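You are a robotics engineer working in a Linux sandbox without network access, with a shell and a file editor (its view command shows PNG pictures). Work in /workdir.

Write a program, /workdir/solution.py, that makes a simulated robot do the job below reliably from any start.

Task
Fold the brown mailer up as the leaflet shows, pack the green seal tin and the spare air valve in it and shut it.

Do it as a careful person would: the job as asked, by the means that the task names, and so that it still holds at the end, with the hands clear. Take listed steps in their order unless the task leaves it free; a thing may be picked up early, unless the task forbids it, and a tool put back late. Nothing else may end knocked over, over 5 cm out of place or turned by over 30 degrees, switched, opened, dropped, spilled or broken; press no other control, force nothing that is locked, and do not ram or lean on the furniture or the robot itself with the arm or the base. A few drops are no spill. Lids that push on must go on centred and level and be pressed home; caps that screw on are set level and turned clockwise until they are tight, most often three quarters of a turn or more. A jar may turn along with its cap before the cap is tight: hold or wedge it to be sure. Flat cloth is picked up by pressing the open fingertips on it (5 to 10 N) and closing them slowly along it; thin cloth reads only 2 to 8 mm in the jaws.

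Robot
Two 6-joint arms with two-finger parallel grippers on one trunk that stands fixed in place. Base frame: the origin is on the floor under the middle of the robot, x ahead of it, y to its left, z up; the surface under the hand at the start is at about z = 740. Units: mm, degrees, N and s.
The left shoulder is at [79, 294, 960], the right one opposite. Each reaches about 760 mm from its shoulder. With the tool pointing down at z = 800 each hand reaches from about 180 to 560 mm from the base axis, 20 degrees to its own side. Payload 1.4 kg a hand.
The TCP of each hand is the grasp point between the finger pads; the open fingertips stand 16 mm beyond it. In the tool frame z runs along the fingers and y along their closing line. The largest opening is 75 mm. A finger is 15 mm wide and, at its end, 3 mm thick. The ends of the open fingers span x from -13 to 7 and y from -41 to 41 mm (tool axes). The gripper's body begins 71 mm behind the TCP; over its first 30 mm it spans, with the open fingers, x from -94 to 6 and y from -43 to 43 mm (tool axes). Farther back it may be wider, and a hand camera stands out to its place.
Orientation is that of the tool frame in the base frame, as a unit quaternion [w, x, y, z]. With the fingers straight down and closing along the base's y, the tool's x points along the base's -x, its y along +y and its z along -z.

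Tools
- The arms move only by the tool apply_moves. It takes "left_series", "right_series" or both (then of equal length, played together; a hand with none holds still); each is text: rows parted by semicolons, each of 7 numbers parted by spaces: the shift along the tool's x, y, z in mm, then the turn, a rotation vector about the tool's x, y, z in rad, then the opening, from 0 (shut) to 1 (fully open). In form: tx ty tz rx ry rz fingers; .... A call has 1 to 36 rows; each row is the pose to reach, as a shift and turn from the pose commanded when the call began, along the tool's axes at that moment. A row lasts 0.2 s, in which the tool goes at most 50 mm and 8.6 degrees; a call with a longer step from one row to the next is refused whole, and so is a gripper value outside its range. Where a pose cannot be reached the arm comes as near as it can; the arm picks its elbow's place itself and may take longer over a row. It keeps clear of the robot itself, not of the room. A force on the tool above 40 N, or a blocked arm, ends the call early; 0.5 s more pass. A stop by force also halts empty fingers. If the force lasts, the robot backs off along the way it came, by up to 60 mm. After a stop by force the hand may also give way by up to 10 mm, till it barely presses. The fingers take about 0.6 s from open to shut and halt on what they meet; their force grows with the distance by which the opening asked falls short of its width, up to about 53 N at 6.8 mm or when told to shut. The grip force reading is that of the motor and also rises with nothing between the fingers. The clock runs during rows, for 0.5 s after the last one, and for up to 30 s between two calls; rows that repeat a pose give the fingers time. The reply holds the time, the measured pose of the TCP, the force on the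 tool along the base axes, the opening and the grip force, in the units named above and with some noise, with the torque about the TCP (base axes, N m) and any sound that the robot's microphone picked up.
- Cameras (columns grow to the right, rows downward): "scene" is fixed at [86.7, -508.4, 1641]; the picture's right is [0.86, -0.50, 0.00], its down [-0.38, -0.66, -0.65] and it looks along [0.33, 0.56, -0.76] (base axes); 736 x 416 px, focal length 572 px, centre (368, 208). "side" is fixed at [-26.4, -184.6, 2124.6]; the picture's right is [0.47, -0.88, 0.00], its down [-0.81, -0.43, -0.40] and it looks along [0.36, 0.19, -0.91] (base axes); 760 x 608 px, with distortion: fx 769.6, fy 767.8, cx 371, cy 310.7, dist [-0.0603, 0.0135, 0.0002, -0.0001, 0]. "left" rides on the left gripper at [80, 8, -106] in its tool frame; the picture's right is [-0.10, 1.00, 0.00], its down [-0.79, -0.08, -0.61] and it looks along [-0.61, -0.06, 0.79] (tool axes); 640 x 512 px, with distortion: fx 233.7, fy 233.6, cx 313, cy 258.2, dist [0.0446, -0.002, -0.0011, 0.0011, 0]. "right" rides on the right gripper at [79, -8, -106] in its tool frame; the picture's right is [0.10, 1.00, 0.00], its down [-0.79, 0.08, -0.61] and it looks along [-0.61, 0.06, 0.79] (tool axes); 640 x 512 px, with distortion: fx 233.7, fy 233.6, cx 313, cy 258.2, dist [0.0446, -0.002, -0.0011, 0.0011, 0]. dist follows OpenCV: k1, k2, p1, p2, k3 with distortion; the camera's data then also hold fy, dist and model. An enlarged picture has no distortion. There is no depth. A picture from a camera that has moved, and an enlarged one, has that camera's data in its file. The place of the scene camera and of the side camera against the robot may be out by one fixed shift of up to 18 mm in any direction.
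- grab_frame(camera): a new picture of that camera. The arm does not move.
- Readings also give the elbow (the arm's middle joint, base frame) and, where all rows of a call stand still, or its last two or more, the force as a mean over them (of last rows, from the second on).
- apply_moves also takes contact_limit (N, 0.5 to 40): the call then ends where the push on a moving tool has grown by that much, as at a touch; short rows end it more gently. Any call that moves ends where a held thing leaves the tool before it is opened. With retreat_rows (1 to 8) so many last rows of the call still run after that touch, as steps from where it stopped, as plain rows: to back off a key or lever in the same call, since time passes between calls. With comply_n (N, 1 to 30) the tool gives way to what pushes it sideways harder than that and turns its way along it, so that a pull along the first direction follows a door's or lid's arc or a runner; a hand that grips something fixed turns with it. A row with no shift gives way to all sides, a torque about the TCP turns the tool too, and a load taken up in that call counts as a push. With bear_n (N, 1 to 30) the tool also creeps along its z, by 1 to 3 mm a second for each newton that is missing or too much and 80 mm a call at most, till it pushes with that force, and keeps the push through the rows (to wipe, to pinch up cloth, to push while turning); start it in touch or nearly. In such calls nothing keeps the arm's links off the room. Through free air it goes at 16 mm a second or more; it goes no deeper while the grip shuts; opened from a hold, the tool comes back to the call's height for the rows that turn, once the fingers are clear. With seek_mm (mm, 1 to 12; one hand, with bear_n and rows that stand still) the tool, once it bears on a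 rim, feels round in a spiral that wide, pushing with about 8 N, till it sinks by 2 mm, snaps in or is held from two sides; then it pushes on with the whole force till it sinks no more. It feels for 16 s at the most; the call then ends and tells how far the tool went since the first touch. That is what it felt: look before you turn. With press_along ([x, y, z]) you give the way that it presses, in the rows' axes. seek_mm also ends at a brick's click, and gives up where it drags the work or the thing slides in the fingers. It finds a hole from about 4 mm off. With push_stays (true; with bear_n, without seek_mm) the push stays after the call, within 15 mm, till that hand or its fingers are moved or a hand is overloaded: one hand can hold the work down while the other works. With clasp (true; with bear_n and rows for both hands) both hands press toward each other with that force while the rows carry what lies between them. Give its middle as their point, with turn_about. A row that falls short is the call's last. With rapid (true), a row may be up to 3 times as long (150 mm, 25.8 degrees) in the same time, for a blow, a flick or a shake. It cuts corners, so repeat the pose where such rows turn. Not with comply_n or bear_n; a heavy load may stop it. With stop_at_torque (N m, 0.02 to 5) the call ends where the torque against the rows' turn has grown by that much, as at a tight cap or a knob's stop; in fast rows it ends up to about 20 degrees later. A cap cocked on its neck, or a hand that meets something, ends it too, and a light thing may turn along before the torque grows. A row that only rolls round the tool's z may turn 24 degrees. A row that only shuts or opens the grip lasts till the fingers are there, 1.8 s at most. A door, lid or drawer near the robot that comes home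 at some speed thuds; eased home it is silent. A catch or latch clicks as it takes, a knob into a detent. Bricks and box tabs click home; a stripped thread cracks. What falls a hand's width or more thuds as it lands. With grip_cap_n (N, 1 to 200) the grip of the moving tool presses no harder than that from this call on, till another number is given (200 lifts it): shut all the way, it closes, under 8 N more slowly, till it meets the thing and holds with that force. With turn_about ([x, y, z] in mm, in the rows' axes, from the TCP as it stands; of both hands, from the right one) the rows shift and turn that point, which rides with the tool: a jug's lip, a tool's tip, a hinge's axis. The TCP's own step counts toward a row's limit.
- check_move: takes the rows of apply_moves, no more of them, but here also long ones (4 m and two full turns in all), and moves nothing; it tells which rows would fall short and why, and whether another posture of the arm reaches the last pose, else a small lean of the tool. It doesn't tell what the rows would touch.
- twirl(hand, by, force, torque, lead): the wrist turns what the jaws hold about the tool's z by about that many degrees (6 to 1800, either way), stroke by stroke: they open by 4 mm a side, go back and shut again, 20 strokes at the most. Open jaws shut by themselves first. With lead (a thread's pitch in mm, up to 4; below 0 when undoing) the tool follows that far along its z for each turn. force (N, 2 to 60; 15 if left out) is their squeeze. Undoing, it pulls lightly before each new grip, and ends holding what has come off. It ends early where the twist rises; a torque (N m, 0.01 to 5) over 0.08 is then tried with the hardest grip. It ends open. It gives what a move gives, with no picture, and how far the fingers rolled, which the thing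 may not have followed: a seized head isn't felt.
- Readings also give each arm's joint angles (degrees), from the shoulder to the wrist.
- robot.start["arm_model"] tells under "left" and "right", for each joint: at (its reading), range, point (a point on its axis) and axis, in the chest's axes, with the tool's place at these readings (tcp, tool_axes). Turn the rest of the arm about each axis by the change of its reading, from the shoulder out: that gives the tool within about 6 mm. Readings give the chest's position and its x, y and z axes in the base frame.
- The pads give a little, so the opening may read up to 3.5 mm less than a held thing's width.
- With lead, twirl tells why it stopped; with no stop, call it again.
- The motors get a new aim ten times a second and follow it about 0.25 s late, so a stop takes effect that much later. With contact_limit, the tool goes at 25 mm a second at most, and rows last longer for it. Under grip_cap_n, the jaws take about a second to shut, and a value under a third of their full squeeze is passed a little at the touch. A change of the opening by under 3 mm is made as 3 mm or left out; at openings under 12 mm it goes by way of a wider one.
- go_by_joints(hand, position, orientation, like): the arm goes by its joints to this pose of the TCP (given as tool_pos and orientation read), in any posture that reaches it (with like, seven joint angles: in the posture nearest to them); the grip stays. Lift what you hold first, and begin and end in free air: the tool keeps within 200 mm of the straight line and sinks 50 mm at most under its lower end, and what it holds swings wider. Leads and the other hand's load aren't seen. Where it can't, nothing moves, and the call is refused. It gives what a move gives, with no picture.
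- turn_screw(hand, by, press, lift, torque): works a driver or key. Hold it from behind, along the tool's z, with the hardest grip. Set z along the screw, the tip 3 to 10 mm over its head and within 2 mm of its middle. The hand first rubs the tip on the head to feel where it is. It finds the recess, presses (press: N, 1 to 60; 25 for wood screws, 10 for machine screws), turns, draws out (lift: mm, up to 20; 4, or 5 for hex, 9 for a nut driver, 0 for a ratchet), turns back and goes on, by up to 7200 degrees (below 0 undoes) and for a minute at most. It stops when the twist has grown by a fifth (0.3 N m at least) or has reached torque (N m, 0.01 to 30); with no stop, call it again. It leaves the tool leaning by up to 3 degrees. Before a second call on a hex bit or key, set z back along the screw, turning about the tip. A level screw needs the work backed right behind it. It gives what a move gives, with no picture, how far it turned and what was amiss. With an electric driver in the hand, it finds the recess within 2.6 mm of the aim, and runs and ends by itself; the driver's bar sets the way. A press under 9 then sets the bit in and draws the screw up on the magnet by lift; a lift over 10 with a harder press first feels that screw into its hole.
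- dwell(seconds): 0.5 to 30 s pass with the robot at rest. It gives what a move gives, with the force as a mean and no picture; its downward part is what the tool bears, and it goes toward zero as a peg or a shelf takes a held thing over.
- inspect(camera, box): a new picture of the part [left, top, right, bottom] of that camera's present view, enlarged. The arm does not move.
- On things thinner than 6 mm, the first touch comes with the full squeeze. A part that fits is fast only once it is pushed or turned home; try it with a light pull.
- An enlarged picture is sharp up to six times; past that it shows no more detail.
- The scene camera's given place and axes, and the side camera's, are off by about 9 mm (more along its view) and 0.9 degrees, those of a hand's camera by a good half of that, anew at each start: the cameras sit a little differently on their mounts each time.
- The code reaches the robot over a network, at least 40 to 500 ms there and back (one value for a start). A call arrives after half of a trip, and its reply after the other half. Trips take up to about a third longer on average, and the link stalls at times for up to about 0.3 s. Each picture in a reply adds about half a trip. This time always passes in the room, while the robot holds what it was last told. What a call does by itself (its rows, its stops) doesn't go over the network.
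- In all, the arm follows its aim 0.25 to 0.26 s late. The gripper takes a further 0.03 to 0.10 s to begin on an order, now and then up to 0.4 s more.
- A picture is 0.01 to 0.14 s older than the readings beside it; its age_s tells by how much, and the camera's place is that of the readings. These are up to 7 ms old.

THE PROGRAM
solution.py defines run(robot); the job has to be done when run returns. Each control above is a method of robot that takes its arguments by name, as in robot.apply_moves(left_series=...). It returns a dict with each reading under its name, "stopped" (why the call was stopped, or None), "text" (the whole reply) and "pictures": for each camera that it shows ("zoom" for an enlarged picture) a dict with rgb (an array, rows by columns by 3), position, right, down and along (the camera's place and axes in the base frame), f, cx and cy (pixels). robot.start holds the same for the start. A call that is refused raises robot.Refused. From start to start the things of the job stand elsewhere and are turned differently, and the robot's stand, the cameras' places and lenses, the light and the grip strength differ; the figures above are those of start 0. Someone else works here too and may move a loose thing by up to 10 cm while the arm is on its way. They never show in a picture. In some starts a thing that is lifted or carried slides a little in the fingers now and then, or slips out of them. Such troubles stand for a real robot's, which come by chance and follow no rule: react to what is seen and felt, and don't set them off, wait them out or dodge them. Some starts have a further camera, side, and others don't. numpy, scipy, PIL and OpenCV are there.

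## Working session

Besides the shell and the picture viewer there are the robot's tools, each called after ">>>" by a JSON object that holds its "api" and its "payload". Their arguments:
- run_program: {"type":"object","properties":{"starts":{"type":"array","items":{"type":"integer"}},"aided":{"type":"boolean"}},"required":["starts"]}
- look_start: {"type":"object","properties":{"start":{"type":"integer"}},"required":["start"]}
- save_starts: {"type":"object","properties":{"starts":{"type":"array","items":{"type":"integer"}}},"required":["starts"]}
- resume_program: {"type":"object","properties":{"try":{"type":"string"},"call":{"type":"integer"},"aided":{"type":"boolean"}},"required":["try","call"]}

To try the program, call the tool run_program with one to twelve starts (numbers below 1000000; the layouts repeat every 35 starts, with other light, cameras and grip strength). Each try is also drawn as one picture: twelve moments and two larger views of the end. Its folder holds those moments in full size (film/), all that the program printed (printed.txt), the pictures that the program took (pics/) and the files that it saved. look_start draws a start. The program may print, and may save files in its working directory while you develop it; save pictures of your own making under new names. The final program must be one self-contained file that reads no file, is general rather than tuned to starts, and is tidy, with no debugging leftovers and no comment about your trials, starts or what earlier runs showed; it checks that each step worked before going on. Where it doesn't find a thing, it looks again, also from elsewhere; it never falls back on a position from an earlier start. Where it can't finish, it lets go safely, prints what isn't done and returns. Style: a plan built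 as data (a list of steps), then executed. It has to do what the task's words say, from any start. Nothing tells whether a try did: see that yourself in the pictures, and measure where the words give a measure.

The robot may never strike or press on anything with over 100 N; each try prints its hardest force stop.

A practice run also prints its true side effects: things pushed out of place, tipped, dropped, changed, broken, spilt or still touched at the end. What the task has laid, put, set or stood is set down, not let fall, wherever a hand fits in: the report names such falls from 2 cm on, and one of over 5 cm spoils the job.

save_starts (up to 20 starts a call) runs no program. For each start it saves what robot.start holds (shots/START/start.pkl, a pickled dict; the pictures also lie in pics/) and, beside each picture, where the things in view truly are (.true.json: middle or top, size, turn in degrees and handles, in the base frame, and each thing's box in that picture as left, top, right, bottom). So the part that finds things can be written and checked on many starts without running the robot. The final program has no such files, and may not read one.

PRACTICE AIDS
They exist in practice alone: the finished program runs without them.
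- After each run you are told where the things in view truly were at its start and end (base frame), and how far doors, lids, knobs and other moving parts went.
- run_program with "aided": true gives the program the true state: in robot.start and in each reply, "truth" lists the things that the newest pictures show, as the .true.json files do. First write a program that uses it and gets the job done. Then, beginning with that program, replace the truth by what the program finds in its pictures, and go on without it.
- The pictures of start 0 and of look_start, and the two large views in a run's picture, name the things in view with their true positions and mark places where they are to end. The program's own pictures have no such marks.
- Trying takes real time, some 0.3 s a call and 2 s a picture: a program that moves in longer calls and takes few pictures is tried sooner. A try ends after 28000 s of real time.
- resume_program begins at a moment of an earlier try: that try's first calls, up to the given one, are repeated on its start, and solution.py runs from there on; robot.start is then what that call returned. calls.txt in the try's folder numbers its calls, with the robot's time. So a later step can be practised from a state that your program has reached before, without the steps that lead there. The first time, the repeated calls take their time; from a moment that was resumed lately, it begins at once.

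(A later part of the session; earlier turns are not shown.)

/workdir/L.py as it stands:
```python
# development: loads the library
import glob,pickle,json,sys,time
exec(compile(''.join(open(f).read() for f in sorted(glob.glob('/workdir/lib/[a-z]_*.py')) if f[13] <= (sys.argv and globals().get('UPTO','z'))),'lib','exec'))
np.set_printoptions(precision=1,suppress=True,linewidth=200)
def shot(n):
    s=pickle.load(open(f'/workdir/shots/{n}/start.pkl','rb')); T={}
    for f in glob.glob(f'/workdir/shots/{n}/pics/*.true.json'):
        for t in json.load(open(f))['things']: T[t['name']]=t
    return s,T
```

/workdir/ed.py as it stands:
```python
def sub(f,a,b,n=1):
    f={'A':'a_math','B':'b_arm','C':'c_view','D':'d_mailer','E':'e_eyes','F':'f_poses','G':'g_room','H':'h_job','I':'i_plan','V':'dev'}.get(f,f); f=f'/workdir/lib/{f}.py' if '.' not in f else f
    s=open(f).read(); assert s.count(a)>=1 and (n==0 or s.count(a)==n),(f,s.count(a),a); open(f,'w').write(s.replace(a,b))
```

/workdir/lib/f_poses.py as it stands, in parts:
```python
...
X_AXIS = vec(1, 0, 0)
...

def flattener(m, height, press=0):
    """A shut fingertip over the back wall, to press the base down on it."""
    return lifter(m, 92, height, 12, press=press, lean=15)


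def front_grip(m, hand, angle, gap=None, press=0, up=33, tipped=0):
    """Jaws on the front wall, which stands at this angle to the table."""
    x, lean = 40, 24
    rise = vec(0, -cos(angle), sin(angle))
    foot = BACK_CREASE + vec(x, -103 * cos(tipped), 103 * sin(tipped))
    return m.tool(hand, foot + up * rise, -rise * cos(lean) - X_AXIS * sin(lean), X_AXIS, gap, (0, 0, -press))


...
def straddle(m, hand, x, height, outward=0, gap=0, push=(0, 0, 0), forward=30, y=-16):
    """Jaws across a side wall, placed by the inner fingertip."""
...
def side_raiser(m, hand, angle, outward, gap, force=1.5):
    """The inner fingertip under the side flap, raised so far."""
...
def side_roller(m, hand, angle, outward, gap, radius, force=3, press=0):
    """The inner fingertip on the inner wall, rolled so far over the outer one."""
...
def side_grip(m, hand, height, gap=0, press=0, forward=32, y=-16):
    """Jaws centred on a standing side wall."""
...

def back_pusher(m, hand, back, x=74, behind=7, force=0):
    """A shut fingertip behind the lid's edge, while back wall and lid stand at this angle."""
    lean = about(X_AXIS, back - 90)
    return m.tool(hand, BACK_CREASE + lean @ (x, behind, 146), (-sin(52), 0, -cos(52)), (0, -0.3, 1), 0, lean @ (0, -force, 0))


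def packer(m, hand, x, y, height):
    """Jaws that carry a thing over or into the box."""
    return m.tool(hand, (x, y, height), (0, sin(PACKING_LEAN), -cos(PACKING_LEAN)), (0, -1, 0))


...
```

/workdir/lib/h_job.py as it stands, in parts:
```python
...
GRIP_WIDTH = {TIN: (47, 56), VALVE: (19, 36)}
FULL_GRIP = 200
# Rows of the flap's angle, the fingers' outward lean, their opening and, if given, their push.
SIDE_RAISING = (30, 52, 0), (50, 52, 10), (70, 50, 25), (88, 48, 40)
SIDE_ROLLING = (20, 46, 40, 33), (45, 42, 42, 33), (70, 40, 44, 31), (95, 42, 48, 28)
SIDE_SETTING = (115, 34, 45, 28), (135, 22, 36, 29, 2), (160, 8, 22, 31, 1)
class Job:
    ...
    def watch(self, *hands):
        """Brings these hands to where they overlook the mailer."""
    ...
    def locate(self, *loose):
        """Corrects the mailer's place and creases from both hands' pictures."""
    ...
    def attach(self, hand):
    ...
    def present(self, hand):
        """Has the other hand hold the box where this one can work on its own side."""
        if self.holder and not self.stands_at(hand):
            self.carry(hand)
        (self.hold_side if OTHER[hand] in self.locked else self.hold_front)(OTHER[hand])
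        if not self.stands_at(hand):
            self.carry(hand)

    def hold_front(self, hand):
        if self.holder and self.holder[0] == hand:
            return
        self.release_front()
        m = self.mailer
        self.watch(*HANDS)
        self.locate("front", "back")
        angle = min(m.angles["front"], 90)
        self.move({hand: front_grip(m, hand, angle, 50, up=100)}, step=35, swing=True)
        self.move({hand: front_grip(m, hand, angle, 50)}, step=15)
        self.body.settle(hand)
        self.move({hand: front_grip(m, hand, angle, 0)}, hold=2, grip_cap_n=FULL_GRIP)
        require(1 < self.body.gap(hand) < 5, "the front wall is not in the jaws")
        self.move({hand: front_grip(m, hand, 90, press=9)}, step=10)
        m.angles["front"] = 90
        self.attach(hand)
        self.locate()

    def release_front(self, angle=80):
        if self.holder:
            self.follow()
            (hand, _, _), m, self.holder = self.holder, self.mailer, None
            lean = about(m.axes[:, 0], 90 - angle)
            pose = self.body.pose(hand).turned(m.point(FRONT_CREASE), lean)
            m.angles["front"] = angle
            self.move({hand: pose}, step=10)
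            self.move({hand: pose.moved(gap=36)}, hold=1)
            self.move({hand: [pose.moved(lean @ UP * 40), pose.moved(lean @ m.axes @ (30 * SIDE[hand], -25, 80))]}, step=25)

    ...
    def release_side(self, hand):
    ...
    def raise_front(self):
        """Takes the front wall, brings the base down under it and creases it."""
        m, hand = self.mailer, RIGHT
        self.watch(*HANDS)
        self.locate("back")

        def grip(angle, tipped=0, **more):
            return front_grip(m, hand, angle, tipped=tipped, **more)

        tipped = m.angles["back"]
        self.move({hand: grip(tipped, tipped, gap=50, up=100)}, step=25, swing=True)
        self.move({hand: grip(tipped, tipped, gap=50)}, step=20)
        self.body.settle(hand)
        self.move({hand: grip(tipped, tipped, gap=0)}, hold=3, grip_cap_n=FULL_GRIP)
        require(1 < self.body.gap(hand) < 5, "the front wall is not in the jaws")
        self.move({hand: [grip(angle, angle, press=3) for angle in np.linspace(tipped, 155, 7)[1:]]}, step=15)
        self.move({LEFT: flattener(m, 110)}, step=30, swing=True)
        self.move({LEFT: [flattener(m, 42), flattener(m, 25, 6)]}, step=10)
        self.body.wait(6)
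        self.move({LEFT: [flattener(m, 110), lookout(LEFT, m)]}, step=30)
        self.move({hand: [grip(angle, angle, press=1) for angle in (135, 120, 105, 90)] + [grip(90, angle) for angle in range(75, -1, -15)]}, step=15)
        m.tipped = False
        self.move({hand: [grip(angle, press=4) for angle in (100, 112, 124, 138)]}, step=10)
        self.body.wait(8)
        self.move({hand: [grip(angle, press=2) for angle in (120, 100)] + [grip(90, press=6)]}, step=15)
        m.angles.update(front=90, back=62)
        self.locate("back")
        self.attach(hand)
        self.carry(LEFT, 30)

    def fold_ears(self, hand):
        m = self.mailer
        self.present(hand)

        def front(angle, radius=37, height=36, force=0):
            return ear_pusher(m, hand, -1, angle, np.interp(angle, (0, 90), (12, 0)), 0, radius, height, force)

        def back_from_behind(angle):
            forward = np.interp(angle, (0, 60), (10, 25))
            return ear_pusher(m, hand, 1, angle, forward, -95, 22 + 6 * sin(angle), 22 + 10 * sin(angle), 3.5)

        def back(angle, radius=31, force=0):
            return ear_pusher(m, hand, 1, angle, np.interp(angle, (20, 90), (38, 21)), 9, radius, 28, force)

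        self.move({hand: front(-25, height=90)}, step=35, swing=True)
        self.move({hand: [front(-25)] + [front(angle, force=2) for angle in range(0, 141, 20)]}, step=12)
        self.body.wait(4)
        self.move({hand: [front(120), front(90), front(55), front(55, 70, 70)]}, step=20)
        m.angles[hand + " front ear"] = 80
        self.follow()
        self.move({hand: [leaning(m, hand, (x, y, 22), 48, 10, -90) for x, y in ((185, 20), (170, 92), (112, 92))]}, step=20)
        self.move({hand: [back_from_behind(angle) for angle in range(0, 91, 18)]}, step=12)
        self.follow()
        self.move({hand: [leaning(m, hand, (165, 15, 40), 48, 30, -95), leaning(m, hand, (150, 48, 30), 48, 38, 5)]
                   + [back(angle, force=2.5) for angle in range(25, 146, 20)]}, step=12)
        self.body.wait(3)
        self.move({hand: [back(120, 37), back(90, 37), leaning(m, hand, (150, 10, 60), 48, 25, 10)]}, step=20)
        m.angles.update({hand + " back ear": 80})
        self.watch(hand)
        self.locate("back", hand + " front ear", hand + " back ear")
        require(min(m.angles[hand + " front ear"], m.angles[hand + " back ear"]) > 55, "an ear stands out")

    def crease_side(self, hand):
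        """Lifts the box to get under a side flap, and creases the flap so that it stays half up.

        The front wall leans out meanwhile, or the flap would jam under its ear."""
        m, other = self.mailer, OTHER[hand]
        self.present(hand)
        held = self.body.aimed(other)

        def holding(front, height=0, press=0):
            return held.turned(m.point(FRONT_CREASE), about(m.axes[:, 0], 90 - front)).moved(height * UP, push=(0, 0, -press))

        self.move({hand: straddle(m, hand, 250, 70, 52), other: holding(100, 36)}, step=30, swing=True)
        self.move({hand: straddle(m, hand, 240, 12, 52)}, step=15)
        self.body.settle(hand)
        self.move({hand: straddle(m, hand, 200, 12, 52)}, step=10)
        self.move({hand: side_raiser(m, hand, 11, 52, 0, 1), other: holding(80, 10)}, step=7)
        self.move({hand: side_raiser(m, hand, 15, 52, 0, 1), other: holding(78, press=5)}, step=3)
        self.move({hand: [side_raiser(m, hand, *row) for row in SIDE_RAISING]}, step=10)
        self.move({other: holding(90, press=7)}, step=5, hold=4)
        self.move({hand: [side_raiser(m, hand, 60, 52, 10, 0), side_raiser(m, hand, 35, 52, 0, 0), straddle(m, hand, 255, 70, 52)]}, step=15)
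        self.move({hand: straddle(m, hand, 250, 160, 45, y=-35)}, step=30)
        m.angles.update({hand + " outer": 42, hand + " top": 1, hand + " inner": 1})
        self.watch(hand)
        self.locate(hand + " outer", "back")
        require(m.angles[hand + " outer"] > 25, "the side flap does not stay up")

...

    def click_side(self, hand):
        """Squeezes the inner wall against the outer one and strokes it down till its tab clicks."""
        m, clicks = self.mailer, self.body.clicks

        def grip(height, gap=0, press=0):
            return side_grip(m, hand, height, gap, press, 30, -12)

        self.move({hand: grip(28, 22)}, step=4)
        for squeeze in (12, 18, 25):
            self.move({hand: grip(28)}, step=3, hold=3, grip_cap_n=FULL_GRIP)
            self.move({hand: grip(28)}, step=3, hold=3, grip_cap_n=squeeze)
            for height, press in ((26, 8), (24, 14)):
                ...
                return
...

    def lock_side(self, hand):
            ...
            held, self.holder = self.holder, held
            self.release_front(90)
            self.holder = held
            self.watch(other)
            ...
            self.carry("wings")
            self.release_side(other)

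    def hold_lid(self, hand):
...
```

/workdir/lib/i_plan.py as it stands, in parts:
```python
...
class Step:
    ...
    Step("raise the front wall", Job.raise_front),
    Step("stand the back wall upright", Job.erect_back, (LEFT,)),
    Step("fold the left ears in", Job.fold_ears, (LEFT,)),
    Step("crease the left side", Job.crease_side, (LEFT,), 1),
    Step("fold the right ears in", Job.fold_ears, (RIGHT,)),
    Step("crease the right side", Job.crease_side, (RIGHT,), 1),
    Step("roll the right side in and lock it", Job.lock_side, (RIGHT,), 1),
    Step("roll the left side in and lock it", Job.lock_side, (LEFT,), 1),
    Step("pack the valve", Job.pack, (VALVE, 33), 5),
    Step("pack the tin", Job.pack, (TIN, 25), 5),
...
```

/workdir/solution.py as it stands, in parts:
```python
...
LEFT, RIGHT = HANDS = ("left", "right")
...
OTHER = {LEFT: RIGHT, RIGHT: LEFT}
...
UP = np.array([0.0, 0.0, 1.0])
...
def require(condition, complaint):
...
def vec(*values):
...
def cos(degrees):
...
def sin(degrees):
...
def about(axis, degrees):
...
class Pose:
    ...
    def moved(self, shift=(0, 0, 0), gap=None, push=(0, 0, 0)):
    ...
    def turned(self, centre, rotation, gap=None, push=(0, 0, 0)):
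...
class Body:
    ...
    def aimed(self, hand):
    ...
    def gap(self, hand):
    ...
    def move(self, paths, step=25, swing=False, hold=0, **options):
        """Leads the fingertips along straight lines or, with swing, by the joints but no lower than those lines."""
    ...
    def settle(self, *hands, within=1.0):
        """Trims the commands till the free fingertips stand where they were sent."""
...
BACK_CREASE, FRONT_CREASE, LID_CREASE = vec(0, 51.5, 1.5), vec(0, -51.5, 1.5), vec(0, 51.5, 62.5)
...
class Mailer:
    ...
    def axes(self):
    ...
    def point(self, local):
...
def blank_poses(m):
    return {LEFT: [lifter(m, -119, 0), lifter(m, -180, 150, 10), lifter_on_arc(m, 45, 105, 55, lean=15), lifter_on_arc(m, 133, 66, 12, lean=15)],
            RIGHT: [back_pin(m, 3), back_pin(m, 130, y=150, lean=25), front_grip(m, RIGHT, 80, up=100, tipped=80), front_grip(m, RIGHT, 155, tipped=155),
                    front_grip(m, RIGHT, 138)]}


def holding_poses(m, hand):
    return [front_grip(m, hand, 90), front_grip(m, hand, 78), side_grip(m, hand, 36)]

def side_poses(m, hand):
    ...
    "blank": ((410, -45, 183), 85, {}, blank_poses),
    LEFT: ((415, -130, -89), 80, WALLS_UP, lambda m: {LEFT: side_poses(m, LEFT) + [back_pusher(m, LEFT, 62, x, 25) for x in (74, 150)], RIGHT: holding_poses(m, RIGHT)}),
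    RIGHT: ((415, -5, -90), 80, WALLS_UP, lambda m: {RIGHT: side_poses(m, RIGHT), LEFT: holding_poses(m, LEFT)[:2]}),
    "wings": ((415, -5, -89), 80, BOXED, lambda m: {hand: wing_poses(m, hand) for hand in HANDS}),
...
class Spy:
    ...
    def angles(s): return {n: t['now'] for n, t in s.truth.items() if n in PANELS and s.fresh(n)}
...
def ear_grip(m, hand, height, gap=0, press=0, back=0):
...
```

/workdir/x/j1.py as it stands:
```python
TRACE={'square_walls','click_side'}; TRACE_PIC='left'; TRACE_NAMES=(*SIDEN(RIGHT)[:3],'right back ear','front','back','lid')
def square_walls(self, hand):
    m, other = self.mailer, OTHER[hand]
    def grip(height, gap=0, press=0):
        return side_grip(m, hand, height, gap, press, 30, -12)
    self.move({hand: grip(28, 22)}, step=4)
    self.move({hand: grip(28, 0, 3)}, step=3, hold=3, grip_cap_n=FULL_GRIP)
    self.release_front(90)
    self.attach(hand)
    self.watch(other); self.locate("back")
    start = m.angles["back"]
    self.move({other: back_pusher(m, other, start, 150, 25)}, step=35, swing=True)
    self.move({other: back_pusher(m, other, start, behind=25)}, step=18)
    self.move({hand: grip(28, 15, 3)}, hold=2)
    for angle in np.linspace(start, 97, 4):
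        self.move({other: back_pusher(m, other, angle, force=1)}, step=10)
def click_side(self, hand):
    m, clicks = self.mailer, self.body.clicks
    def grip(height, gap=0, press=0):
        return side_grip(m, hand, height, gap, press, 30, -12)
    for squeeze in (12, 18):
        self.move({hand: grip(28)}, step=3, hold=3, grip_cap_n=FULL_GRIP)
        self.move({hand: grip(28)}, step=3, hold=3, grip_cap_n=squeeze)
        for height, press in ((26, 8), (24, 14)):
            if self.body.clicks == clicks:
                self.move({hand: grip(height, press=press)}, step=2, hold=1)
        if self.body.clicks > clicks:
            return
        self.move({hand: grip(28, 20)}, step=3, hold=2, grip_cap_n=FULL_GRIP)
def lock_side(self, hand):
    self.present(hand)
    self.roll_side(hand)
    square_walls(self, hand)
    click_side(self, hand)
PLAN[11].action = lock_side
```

>>> {"api": "resume_program", "payload": {"try": "087_start17", "call": 271, "aided": true}}

```text
start 17: the program ran to its end; ended at 576 s after 33 calls; force stops 0; side effects: none; picture: runs/090_start17/film.png
truly, at the start (base frame, mm): brown mailer middle [478.0, 32.0, 741.0], turned -171.0 degrees; green seal tin middle [373.0, 213.0, 748.0], turned -3.0 degrees; brown mailer inside top [479.0, 28.0, 743.0], turned -171.0 degrees; spare air valve middle [382.0, -257.0, 749.0], turned 108.0 degrees; brown mailer right front ear middle [355.0, 95.0, 741.0], turned to -0.0 degrees (shut 90.0, open 0.0); brown mailer right lid wing middle [400.0, -144.0, 741.0], turned to 0.0 degrees (shut 90.0, open 0.0); brown mailer right back ear middle [379.0, -64.0, 741.0], turned to 0.0 degrees (shut 90.0, open 0.0); brown mailer front wall middle [466.0, 113.0, 741.0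], turned to 0.0 degrees (shut 90.0, open 0.0); brown mailer right inner wall middle [290.0, 3.0, 741.0], turned to -0.0 degrees (shut 90.0, open 0.0); brown mailer right wall top middle [322.0, 8.0, 741.0], turned to -0.0 degrees (shut 90.0, open 0.0); brown mailer right outer wall middle [356.0, 13.0, 741.0], turned to -0.0 degrees (shut 90.0, open 0.0); brown mailer lid middle [503.0, -128.0, 741.0], turned to -0.0 degrees (shut 90.0, open 0.0); brown mailer back wall middle [491.0, -49.0, 741.0], turned to -0.0 degrees (shut 90.0, open 0.0); brown mailer tuck flap middle [515.0, -204.0, 741.0], turned to -0.0 degrees (shut 90.0, open 0.0); brown mailer left front ear middle [577.0, 129.0, 741.0], turned to -0.0 degrees (shut 90.0, open 0.0); brown mailer left outer wall middle [601.0, 51.0, 741.0], turned to -0.0 degrees (shut 90.0, open 0.0)
truly, at the end (base frame, mm): brown mailer middle [417.0, 1.0, 741.0], turned -89.0 degrees; green seal tin middle [393.0, 300.0, 748.0], turned -5.0 degrees; brown mailer inside top [421.0, 1.0, 743.0], turned -89.0 degrees; spare air valve middle [378.0, -429.0, 749.0], turned 178.0 degrees; brown mailer left front ear middle [377.0, 94.0, 776.0], turned to 82.8 degrees (shut 90.0, open 0.0); brown mailer left outer wall middle [415.0, 121.0, 758.0], turned to 32.2 degrees (shut 90.0, open 0.0); brown mailer left wall top middle [415.0, 149.0, 776.0], turned to 1.1 degrees (shut 90.0, open 0.0); brown mailer left back ear middle [450.0, 96.0, 774.0], turned to 78.0 degrees (shut 90.0, open 0.0); brown mailer left inner wall middle [415.0, 177.0, 795.0], turned to 1.2 degrees (shut 90.0, open 0.0); brown mailer front wall middle [356.0, 1.0, 770.0], turned to 72.6 degrees (shut 90.0, open 0.0); brown mailer left lid wing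 middle [482.0, 106.0, 851.0], turned to 0.4 degrees (shut 90.0, open 0.0); brown mailer back wall middle [473.0, 2.0, 772.0], turned to 81.5 degrees (shut 90.0, open 0.0); brown mailer lid middle [484.0, 2.0, 851.0], turned to 0.9 degrees (shut 90.0, open 0.0); brown mailer right front ear middle [379.0, -94.0, 776.0], turned to 76.9 degrees (shut 90.0, open 0.0); brown mailer tuck flap middle [495.0, 2.0, 927.0], turned to -1.3 degrees (shut 90.0, open 0.0); brown mailer right back ear middle [452.0, -93.0, 773.0], turned to 76.6 degrees (shut 90.0, open 0.0)
truly, parts that move: brown mailer right front ear turns from 90 (shut) to 0 (open) degrees: -0 at the start, -1.2 to 134.6 on the way, 76.9 at the end; brown mailer right lid wing turns from 90 (shut) to 0 (open) degrees: 0 at the start, 0 to 0.1 on the way, 0.1 at the end; brown mailer right back ear turns from 90 (shut) to 0 (open) degrees: 0 at the start, 0 to 134.9 on the way, 76.6 at the end; brown mailer front wall turns from 90 (shut) to 0 (open) degrees: 0 at the start, 0 to 92.6 on the way, 72.6 at the end; brown mailer right inner wall turns from 90 (shut) to 0 (open) degrees: -0 at the start, -0.2 to 6.5 on the way, 1.3 at the end; brown mailer right wall top turns from 90 (shut) to 0 (open) degrees: -0 at the start, -0.2 to 7.2 on the way, 1.2 at the end; brown mailer right outer wall turns from 90 (shut) to 0 (open) degrees: -0 at the start, -0 to 82.6 on the way, 30.6 at the end; brown mailer lid turns from 90 (shut) to 0 (open) degrees: -0 at the start, -1 to 10.2 on the way, 0.9 at the end
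roll the right side in and lock it: the mailer does not look as it should
NOT DONE 11 roll the right side in and lock it
```

```bash
cd /workdir; cat runs/090_start17/log.txt | cut -c1-200 | head -60
```

```text
 271  537 == 11 roll the right side in and lock it
 276  544    hold_ears:1873: l [-174  -95  150] F[2 4 0] g75 r [169 -98 151] F[0 4 0] g75 RO=31 RFE=77 RBE=77 LO=32 LFE=83 LBE=78 front=81 back=82
 278  544  loc hold_ears:1873 [417 -10 -90] err [-0.8  0.4  0.5] LFE=83 LO=32 LBE=78 RFE=77 RBE=77 RO=31  mis 0.01 0.3s 
 280  549    hold_ears:1874: l [-91 -45 100] F[-4 -3  2] g34 r [169 -99 151] F[ 0  3 -1] g75 RO=31 RFE=77 RBE=77 LO=32 LFE=83 LBE=78 front=81 back=82
 282  552    hold_ears:1875: l [-91  14  27] F[-3 -4  3] g34 r [170 -99 151] F[0 2 1] g75 RO=31 RFE=77 RBE=77 LO=32 LFE=83 LBE=78 front=81 back=82
 288  559    hold_ears:1877: l [-90  13  26] F[-4 -3  3] g3 r [170 -99 151] F[0 2 0] g75 RO=31 RFE=77 RBE=77 LO=33 LFE=87 LBE=87 front=81 back=82
 290  561    hold_ears:1879: l [-90  13  23] F[-3 -3 10] g3 r [170 -99 151] F[-1  1  0] g75 RO=31 RFE=77 RBE=77 LO=33 LFE=87 LBE=88 front=81 back=84
 292  563    hold_ears:1879: l [-90  13  19] F[ 0 -3 13] g3 r [170 -99 151] F[1 1 0] g75 RO=31 RFE=77 RBE=77 LO=33 LFE=87 LBE=88 front=81 back=88
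 294  564    hold_ears:1879: l [-90  13  14] F[-2 -7 16] g3 r [170 -99 151] F[-1  2  0] g75 RO=31 RFE=77 RBE=77 LO=33 LFE=87 LBE=88 front=82 back=92
 296  566    hold_ears:1879: l [-90  12  12] F[ 0 -3 21] g3 r [170 -99 151] F[1 2 0] g75 RO=31 RFE=77 RBE=77 LO=33 LFE=87 LBE=88 front=84 back=92
 298  568    hold_ears:1880: l [-90  12  14] F[2 2 1] g2 r [170 -99 151] F[0 0 0] g75 RO=31 RFE=77 RBE=77 LO=33 LFE=87 LBE=88 front=84 back=92
 300  568  loc hold_ears:1882 [424 -13 -89] err [-2.1  0.4  0.8] front=84 LFE=87 LO=33 LBE=88 back=92(+1) RFE=77 RBE=77  mis 0.12 0.3s BAD
 300  568 PRINT roll the right side in and lock it: the mailer does not look as it should
 304  576 PRINT NOT DONE 11 roll the right side in and lock it
```

```bash
cd /workdir; cat > /tmp/e.py <<'EOF'
from ed import sub
import re
src=open('lib/h_job.py').read()
def cut(a,b):
    s=open('lib/h_job.py').read(); i=s.index(a); j=s.index(b,i); return s[i:j]
# back: no over-crease
sub('H',cut("        self.move({hand: [grip(angle, angle, press=3) for angle in np.linspace(tipped, 155","        m.tipped = False"),
'''        self.move({hand: [grip(tipped + (90 - tipped) * part, tipped) for part in (0.5, 1)] + [grip(90, angle) for angle in np.linspace(tipped, 0, 6)[1:]]}, step=15)
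''')
sub('H','''[grip(90, press=6)]}, step=15)
        m.angles.update(front=90, back=62)''','''[grip(HELD_FRONT, press=6)]}, step=15)
        m.angles.update(front=HELD_FRONT, back=62)''')
sub('H','''        self.move({hand: front_grip(m, hand, 90, press=9)}, step=10)
        m.angles["front"] = 90''','''        self.move({hand: front_grip(m, hand, HELD_FRONT, press=9)}, step=10)
        m.angles["front"] = HELD_FRONT''')
sub('H','FULL_GRIP = 200\n','FULL_GRIP = 200\nHELD_FRONT = 86\n')
sub('H','lean = about(m.axes[:, 0], 90 - angle)','lean = about(m.axes[:, 0], m.angles["front"] - angle)')
sub('H','range(0, 141, 20)]}, step=12)','range(0, 161, 20)]}, step=12)')
sub('H','[front(120), front(90), front(55), front(55, 70, 70)]','[front(130), front(100), front(65), front(55, 70, 70)]')
sub('H','range(25, 146, 20)]}, step=12)','range(22, 163, 20)]}, step=12)')
sub('H','[back(120, 37), back(90, 37), leaning','[back(130, 37), back(100, 37), back(75, 37), leaning')
sub('H','''" front ear"] = 80''','''" front ear"] = 87''')
sub('H','''m.angles.update({hand + " back ear": 80})
        self.watch(hand)
        self.locate("back", hand + " front ear", hand + " back ear")
        require(min(m.angles[hand + " front ear"], m.angles[hand + " back ear"]) > 55, "an ear stands out")''','''m.angles.update({hand + " back ear": 87, "back": 66})
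        self.watch(hand)
        self.locate("back")''')
sub('H',cut("    def crease_side(","    def click_side("),'''    def square_walls(self, hand):
        """Pinches both ears of one side and draws them down, which holds the front and back walls upright together."""
        m, other = self.mailer, OTHER[hand]
        self.present(hand)
        back = m.angles["back"]
        self.move({hand: ear_grip(m, hand, 24, 42, 26, back=back, off=90)}, step=30, swing=True)
        self.move({hand: ear_grip(m, hand, 24, 26, 26, back=back)}, step=12)
        self.body.settle(hand)
        self.move({hand: ear_grip(m, hand, 24, 26, back=back)}, hold=6, grip_cap_n=10)
        require(1 < self.body.gap(hand) < 5, "the back ear is not in the jaws")
        self.move({hand: [ear_grip(m, hand, 24, 26, back=angle, press=3) for angle in np.linspace(back, 94, 4)[1:]]}, step=5)
        upright = self.body.aimed(other).turned(m.point(FRONT_CREASE), about(m.axes[:, 0], m.angles["front"] - 91), push=(0, 0, -9))
        self.move({hand: ear_grip(m, hand, 24, 26, 20), other: upright}, hold=2, grip_cap_n=FULL_GRIP)
        m.angles.update(front=91, back=82)
        self.move({hand: ear_grip(m, hand, 12, 27, 20)}, step=8)
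        self.body.settle(hand)
        self.move({hand: ear_grip(m, hand, 12, 27)}, hold=6, grip_cap_n=10)
        self.move({hand: [ear_grip(m, hand, 12, 22, press=3), ear_grip(m, hand, 12, 15, press=7)]}, step=2)
        self.move({hand: ear_grip(m, hand, 12, 15, press=7)}, hold=3, grip_cap_n=FULL_GRIP)
        m.angles["back"] = 91
        self.release_front(91)
        self.attach(hand)
        self.watch(other)
        self.locate("back")
        require(m.angles["back"] > 85, "the back wall is not upright")

    def raise_side(self, hand):
        """Lifts the box to get a fingertip under the side flap, and pushes the flap upright."""
        m, other = self.mailer, OTHER[hand]
        held = self.body.aimed(other)
        self.move({hand: straddle(m, hand, 250, 70, 52), other: held.moved(42 * UP)}, step=30, swing=True)
        self.move({hand: straddle(m, hand, 240, 12, 52)}, step=15)
        self.body.settle(hand)
        self.move({hand: straddle(m, hand, 200, 12, 52)}, step=10)
        self.move({hand: side_raiser(m, hand, 11, 52, 0, 1), other: held.moved(10 * UP)}, step=7)
        self.move({hand: side_raiser(m, hand, 15, 52, 0, 1), other: held}, step=3)
        self.move({hand: [side_raiser(m, hand, *row) for row in SIDE_RAISING]}, step=10)

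    def roll_side(self, hand):
        """Rolls the inner wall over the ears and down."""
        m = self.mailer
        self.move({hand: [side_roller(m, hand, *row) for row in SIDE_ROLLING]}, step=7)
        m.angles.update({hand + " outer": 89, hand + " top": 70, hand + " inner": 30, hand + " front ear": 89, hand + " back ear": 89})
        self.locate()
        for row in SIDE_SETTING:
            self.move({hand: side_roller(m, hand, *row)}, step=4)

''')
sub('H','''        self.present(hand)
        self.roll_side(hand)''','''        self.present(hand)
        self.raise_side(hand)
        self.roll_side(hand)''')
sub('H','''            self.release_front(90)
            self.holder = held''','''            self.release_side(other)
            self.holder = held''')
sub('H','''        (self.hold_side if OTHER[hand] in self.locked else self.hold_front)(OTHER[hand])''','''        (self.hold_side if OTHER[hand] in self.locked else self.hold_front)(OTHER[hand])''')
s=open('lib/f_poses.py').read(); i=s.index('def flattener'); j=s.index('def front_grip'); s=s[:i]+s[j:]
i=s.index('def back_pusher'); j=s.index('def packer'); s=s[:i]+'''def ear_grip(m, hand, y, height, gap=0, press=0, back=90, off=0):
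    """Jaws across the ears, drawn off by so much; the place is on the back ear while its wall stands at this angle."""
    _, y, height = BACK_CREASE + about(X_AXIS, back - 90) @ (vec(0, y, height) - BACK_CREASE)
    return straddle(m, hand, 91 - gap / 2, height + off * cos(48), 0, gap, (0, 0, -press), 48, y - off * sin(48))


'''+s[j:]; open('lib/f_poses.py','w').write(s)
sub('G',''', front_grip(m, RIGHT, 155, tipped=155),
                    front_grip''',''', front_grip''')
sub('G',''' + [back_pusher(m, LEFT, 62, x, 25) for x in (74, 150)]''','')
sub('G','''[front_grip(m, hand, 90), front_grip(m, hand, 78), side_grip(m, hand, 36)]''','''[front_grip(m, hand, 91), front_grip(m, hand, 78), side_grip(m, hand, 36), ear_grip(m, RIGHT, 12, 15)][:3 + (hand == RIGHT)]''')
sub('G','''RIGHT: side_poses(m, RIGHT), LEFT: holding_poses(m, LEFT)[:2]}''','''RIGHT: side_poses(m, RIGHT) + [ear_grip(m, RIGHT, 24, 42, off=90, back=66)], LEFT: holding_poses(m, LEFT)}''')
s=open('lib/i_plan.py').read(); i=s.index('    Step("stand the back'); j=s.index('    Step("pack the valve')
s=s[:i]+'''    Step("fold the left ears in", Job.fold_ears, (LEFT,)),
    Step("fold the right ears in", Job.fold_ears, (RIGHT,)),
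    Step("hold both walls upright", Job.square_walls, (RIGHT,), 1),
    Step("roll the left side in and lock it", Job.lock_side, (LEFT,), 1),
    Step("roll the right side in and lock it", Job.lock_side, (RIGHT,), 1),
'''+s[j:]; open('lib/i_plan.py','w').write(s)
EOF
PYTHONPATH=. python3 /tmp/e.py; git -C /workdir status >/dev/null 2>&1; grep -n "front_grip(m, hand, angle\|def grip(angle, tipped" -A0 lib/h_job.py | head; sed -n '/def raise_front/,/def fold_ears/p' lib/h_job.py; diff <(sed -n '/def raise_front/,/def fold_ears/p' runs/083_start17/solution.py) <(sed -n '/def raise_front/,/def fold_ears/p' lib/h_job.py)
```

```text
159:        self.move({hand: front_grip(m, hand, angle, 50, up=100)}, step=35, swing=True)
160:        self.move({hand: front_grip(m, hand, angle, 50)}, step=15)
--
162:        self.move({hand: front_grip(m, hand, angle, 0)}, hold=2, grip_cap_n=FULL_GRIP)
--
470:        def grip(angle, tipped=0, **more):
471:            return front_grip(m, hand, angle, tipped=tipped, **more)
    def raise_front(self):
        """Takes the front wall, brings the base down under it and creases it."""
        m, hand = self.mailer, RIGHT
        self.watch(*HANDS)
        self.locate("back")

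        def grip(angle, tipped=0, **more):
            return front_grip(m, hand, angle, tipped=tipped, **more)

        tipped = m.angles["back"]
        self.move({hand: grip(tipped, tipped, gap=50, up=100)}, step=25, swing=True)
        self.move({hand: grip(tipped, tipped, gap=50)}, step=20)
        self.body.settle(hand)
        self.move({hand: grip(tipped, tipped, gap=0)}, hold=3, grip_cap_n=FULL_GRIP)
        require(1 < self.body.gap(hand) < 5, "the front wall is not in the jaws")
        self.move({hand: [grip(tipped + (90 - tipped) * part, tipped) for part in (0.5, 1)] + [grip(90, angle) for angle in np.linspace(tipped, 0, 6)[1:]]}, step=15)
        m.tipped = False
        self.move({hand: [grip(angle, press=4) for angle in (100, 112, 124, 138)]}, step=10)
        self.body.wait(8)
        self.move({hand: [grip(angle, press=2) for angle in (120, 100)] + [grip(HELD_FRONT, press=6)]}, step=15)
        m.angles.update(front=HELD_FRONT, back=62)
        self.locate("back")
        self.attach(hand)
        self.carry(LEFT, 30)

    def fold_ears(self, hand):
16c16
<         self.move({hand: [grip(90 - 4 * part, tipped * part) for part in np.linspace(1, 0, 7)[1:]]}, step=15)
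---
>         self.move({hand: [grip(tipped + (90 - tipped) * part, tipped) for part in (0.5, 1)] + [grip(90, angle) for angle in np.linspace(tipped, 0, 6)[1:]]}, step=15)
20,21c20,21
<         self.move({hand: [grip(angle, press=2) for angle in (120, 100)] + [grip(90, press=6)]}, step=15)
<         m.angles.update(front=90, back=60)
---
>         self.move({hand: [grip(angle, press=2) for angle in (120, 100)] + [grip(HELD_FRONT, press=6)]}, step=15)
>         m.angles.update(front=HELD_FRONT, back=62)
```

```bash
cd /workdir; cat > /tmp/e.py <<'EOF'
from ed import sub
sub('H','[grip(tipped + (90 - tipped) * part, tipped) for part in (0.5, 1)] + [grip(90, angle) for angle in np.linspace(tipped, 0, 6)[1:]]','[grip(90 - 4 * part, tipped * part) for part in np.linspace(1, 0, 7)[1:]]')
EOF
PYTHONPATH=. python3 /tmp/e.py; sed -n 80,140p dry.py; python3 dry.py 6 11 17 8 | cut -c1-200
```

```text
    if self.holder: self.attach(self.holder[0])
Job.locate=locate
def match_blank(e,y): return (J.mailer or Mailer([*T['brown mailer']['centre'][:2],T['brown mailer']['yaw']])),1
real_table=find_table
def find_table(v): return EDGE
ROOMS=pickle.load(open('/workdir/rooms.pkl','rb'))
for n,v in {2:(500,126,5),8:(435,130,-9),11:(489,229,15),18:(538,102,-1),12:(557,233,3),20:(473,226,9),21:(552,233,6),34:(491,192,0),0:(602,177,14),22:(660,330,0),23:(504,220,-6),29:(620,130,0),32:(680,240,0),25:(660,268,-3),26:(620,130,15),4:(480,230,0)}.items(): ROOMS[n]=(0,vec(*v[:2],TABLE),v[2])
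def find_leaflet(v,e): return ROOMS[n][1:]
ITEM={}
def find_thing(v,name):
    fr=where()[0]
    if fr.function=='find' and J.seen.get(name) is not None: ITEM[name]=J.seen[name],(ITEM[name][1] if np.linalg.norm(J.seen[name]-ITEM[name][0])<1 else 0)
    return (0,*ITEM[name])
class Fake: Refused=Failed
_np_sort=np.sort
for n in map(int,sys.argv[3:]):
    s,T=shot(n); Fake.start=s; ROWS=[0]; LEAF=T.get('leaflet'); EDGE=_edge=None
    EDGE=real_table([View(s['pictures'][c]) for c in ('scene','left','right')])
    for name,k in ((TIN,'green seal tin'),(VALVE,'spare air valve')): ITEM[name]=(vec(*T[k]['centre'][:2]),T[k]['yaw']) if k in T else (vec(400,-450),0)
    print('layout',n,'edge',EDGE,ITEM,ROOMS[n][1:])
    J=Job(Fake); J.body.reply=dict(s); J.eyes.sightings=[]
    for i,st in enumerate(PLAN[:last]):
        STEP[0]=i
        if i<first: 
            import io,contextlib
            with contextlib.redirect_stdout(io.StringIO()): st.action(J,*st.arguments)
        else: st.action(J,*st.arguments)
    print('   time',round(ROWS[0]*0.2))
layout 17 edge 249.0 {'tin': (array([373., 213.]), -3.0), 'valve': (array([ 382., -257.]), 108.0)} (array([633., 244., 740.]), -6)
   6 fold_ears:1452 hands 19 finger-carriage row 22/23
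   6 fold_ears:1457 lpanel 4 carriage-left wing; llid 4 carriage-left wing row 21/22
   6 fold_ears:1458 llid 5 carriage-left wing row 1/8
   6 fold_ears:1460 hands 18 carriage-carriage row 35/36
   7 fold_ears:1452 hands 19 carriage-finger row 22/23
   7 fold_ears:1457 rpanel 5 body-right wing; rlid 5 body-right wing row 21/22
   7 fold_ears:1458 rlid 7 carriage-right wing row 1/8
   7 fold_ears:1460 hands 18 carriage-carriage row 35/36
   8 square_walls:1473 hands 24 carriage-carriage row 10/11
   8 square_walls:1474 hands 19 finger-carriage row 2/9
   8 square_walls:1478 rpanel 2 carriage-right front ear
   8 square_walls:1480 hands 24 carriage-body row 0/3; rpanel 3 carriage-right front ear
   8 square_walls:1482 rpanel 4 carriage-right front ear; hands 24 carriage-body row 1/2
   8 square_walls:1484 hands 24 carriage-body row 0/7; rpanel 4 carriage-right front ear
   8 square_walls:1485 hands 24 carriage-body row 4/7; rpanel -1 carriage-front
   8 square_walls:1486 hands 24 carriage-body row 1/4; rpanel -1 carriage-front
   8 release_front:1124<square_walls:1488 hands 24 carriage-body row 1/2
   8 release_front:1125<square_walls:1488 hands 23 finger-body row 1/2
   8 release_front:1126<square_walls:1488 hands 20 body-j5 row 2/5
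   9 raise_side:1503<lock_side:1543 rflap 6 finger-right outer
   9 roll_side:1509<lock_side:1544 llid -0 carriage-left wing row 9/10; lpanel -0 carriage-left wing
   9 roll_side:1513<lock_side:1544 lpanel 2 carriage-left wing; llid 2 finger-left wing row 1/2
   9 roll_side:1513<lock_side:1544 llid 6 finger-left wing row 1/2
   9 roll_side:1513<lock_side:1544 llid 7 finger-left wing row 0/3
   9 click_side:1522<lock_side:1545 llid 5 finger-lid row 2/3; lpanel 6 carriage-left wing
   9 click_side:1524<lock_side:1545 llid 5 finger-lid row 1/4; lpanel 6 carriage-left wing
   9 click_side:1525<lock_side:1545 llid 5 finger-lid row 1/4; lpanel 6 carriage-left wing
   9 click_side:1528<lock_side:1545 llid 5 finger-left wing row 2/3
   9 click_side:1530<lock_side:1545 llid 5 finger-lid row 1/4; lpanel 6 carriage-left wing
   9 release_side:1147<lock_side:1550 rpanel -1 carriage-right front ear
   10 roll_side:1509<lock_side:1544 rlid 0 carriage-right wing row 9/10; rpanel 0 carriage-right wing
   10 roll_side:1513<lock_side:1544 rpanel 4 carriage-right wing; rlid 4 finger-right wing row 1/2
   10 click_side:1522<lock_side:1545 rlid 8 finger-lid row 2/3
   10 click_side:1524<lock_side:1545 rlid 8 finger-lid row 1/4
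   10 click_side:1525<lock_side:1545 rlid 8 finger-lid row 1/4
   10 click_side:1528<lock_side:1545 rlid 8 finger-right wing row 2/3
   10 click_side:1530<lock_side:1545 rlid 8 finger-right wing row 1/4
   time 373
layout 8 edge 150.0 {'tin': (array([231., 227.]), -59.0), 'valve': (array([ 278., -334.]), -161.0)} (array([435., 130., 740.]), -9)
   6 fold_ears:1452 hands 19 finger-carriage row 22/23
   6 fold_ears:1457 lpanel 4 carriage-left wing; llid 4 carriage-left wing row 21/22
   6 fold_ears:1458 llid 5 carriage-left wing row 1/8
   6 fold_ears:1460 hands 18 carriage-carriage row 35/36
   7 fold_ears:1452 hands 19 carriage-finger row 22/23
   7 fold_ears:1457 rpanel 5 body-right wing; rlid 5 body-right wing row 21/22
   7 fold_ears:1458 rlid 7 carriage-right wing row 1/8
   7 fold_ears:1460 hands 18 carriage-carriage row 35/36
   8 square_walls:1473 hands 24 carriage-carriage row 8/9
   8 square_walls:1474 hands 19 finger-carriage row 2/9
   8 square_walls:1478 rpanel 2 carriage-right front ear
   8 square_walls:1480 hands 24 carriage-body row 0/3; rpanel 3 carriage-right front ear
   8 square_walls:1482 rpanel 4 carriage-right front ear; hands 24 carriage-body row 1/2
   8 square_walls:1484 hands 24 carriage-body row 0/7; rpanel 4 carriage-right front ear
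   8 square_walls:1485 hands 24 carriage-body row 4/7; rpanel -1 carriage-front
   8 square_walls:1486 hands 24 carriage-body row 1/4; rpanel -1 carriage-front
   8 release_front:1124<square_walls:1488 hands 24 carriage-body row 1/2
   8 release_front:1125<square_walls:1488 hands 23 finger-body row 1/2
   8 release_front:1126<square_walls:1488 hands 24 carriage-body row 0/5
   9 raise_side:1503<lock_side:1543 rflap 6 finger-right outer
   9 roll_side:1509<lock_side:1544 llid -0 carriage-left wing row 9/10; lpanel -0 carriage-left wing
   9 roll_side:1513<lock_side:1544 lpanel 2 carriage-left wing; llid 2 finger-left wing row 1/2
   9 roll_side:1513<lock_side:1544 llid 6 finger-left wing row 1/2
   9 roll_side:1513<lock_side:1544 llid 7 finger-left wing row 0/3
   9 click_side:1522<lock_side:1545 llid 5 finger-lid row 2/3; lpanel 6 carriage-left wing
   9 click_side:1524<lock_side:1545 llid 5 finger-lid row 1/4; lpanel 6 carriage-left wing
   9 click_side:1525<lock_side:1545 llid 5 finger-lid row 1/4; lpanel 6 carriage-left wing
   9 click_side:1528<lock_side:1545 llid 5 finger-left wing row 2/3
   9 click_side:1530<lock_side:1545 llid 5 finger-lid row 1/4; lpanel 6 carriage-left wing
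   9 release_side:1147<lock_side:1550 rpanel -1 carriage-right front ear
   10 roll_side:1509<lock_side:1544 rlid 0 carriage-right wing row 9/10; rpanel 0 carriage-right wing
   10 roll_side:1513<lock_side:1544 rpanel 4 carriage-right wing; rlid 4 finger-right wing row 1/2
   10 click_side:1522<lock_side:1545 rlid 8 finger-lid row 2/3
   10 click_side:1524<lock_side:1545 rlid 8 finger-lid row 1/4
   10 click_side:1525<lock_side:1545 rlid 8 finger-lid row 1/4
   10 click_side:1528<lock_side:1545 rlid 8 finger-right wing row 2/3
   10 click_side:1530<lock_side:1545 rlid 8 finger-right wing row 1/4
   10 release_side:1148<lock_side:1557 ltrunk -20 
   time 380
```

```bash
cd /workdir && ls && wc -l lib/*.py && cat mk.py && cat x/tr.py && cat ed.py
```

```text
L.py
calib.py
clear.py
col.py
dry.py
ed.py
env.py
feas.py
fingerfit.py
fingerfit2.py
fit2.py
geo.py
lib
mk.py
old
pics
plan.py
rect.py
rooms.pkl
runs
sh.py
sheet.py
shots
solution.py
src
start0
summ.py
t1.py
t2.py
t3.py
t4.py
top.py
v
x
   88 lib/a_math.py
  252 lib/b_arm.py
  160 lib/c_view.py
  175 lib/d_mailer.py
  132 lib/dev.py
   68 lib/e_eyes.py
  122 lib/f_poses.py
   83 lib/g_room.py
  708 lib/h_job.py
   53 lib/i_plan.py
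 1841 total
# usage: mk.py [final] [first=N last=N crutch=N ck=RUN,RUN name=CK extra=file]
import sys,base64,glob,pickle
o=dict(a.split('=') if '=' in a else (a,1) for a in sys.argv[1:])
src=''.join(open(f).read() for f in sorted(glob.glob('/workdir/lib/[a-z]_*.py')))
if 'final' not in o:
    src+=open('/workdir/lib/dev.py').read()
    first=o.get('first','0'); states=[]
    for ck in (o['ck'].split(',') if 'ck' in o else []):
        for f in sorted(glob.glob(f"/workdir/runs/{ck}/ck_{o.get('name',first)}.pkl") or glob.glob(f"/workdir/runs/{ck}_*/ck_{o.get('name',first)}.pkl")):
            raw=open(f,'rb').read(); states.append(base64.b64encode(raw)); print('resume',f.split('/')[-2],'call',pickle.loads(raw)[0])
    src+=f"FIRST,LAST,CRUTCH={first},{o.get('last',99)},{o.get('crutch',0)}\nSTATE={states!r}\n"
    for f in (o['extra'].split(',') if 'extra' in o else []): src+=open(f).read()
open('/workdir/solution.py','w').write(src); compile(src,'solution.py','exec')
TRACE={'roll_side','click_side','erect_back','fold_ears'}; TRACE_PIC='scene'; TRACE_NAMES=(*SIDEN(RIGHT)[:5],*SIDEN(LEFT)[:5],'front','back','lid','left wing','right wing')
_st=st
def st(tag,*names,pic=None):
    if pic: SPY.grab_frame(camera=pic)
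    _st(tag,*[n for n in names if n in SPY.truth and abs(SPY.truth[n]['now'])>2.5])
def sub(f,a,b,n=1):
    f={'A':'a_math','B':'b_arm','C':'c_view','D':'d_mailer','E':'e_eyes','F':'f_poses','G':'g_room','H':'h_job','I':'i_plan','V':'dev'}.get(f,f); f=f'/workdir/lib/{f}.py' if '.' not in f else f
    s=open(f).read(); assert s.count(a)>=1 and (n==0 or s.count(a)==n),(f,s.count(a),a); open(f,'w').write(s.replace(a,b))
```

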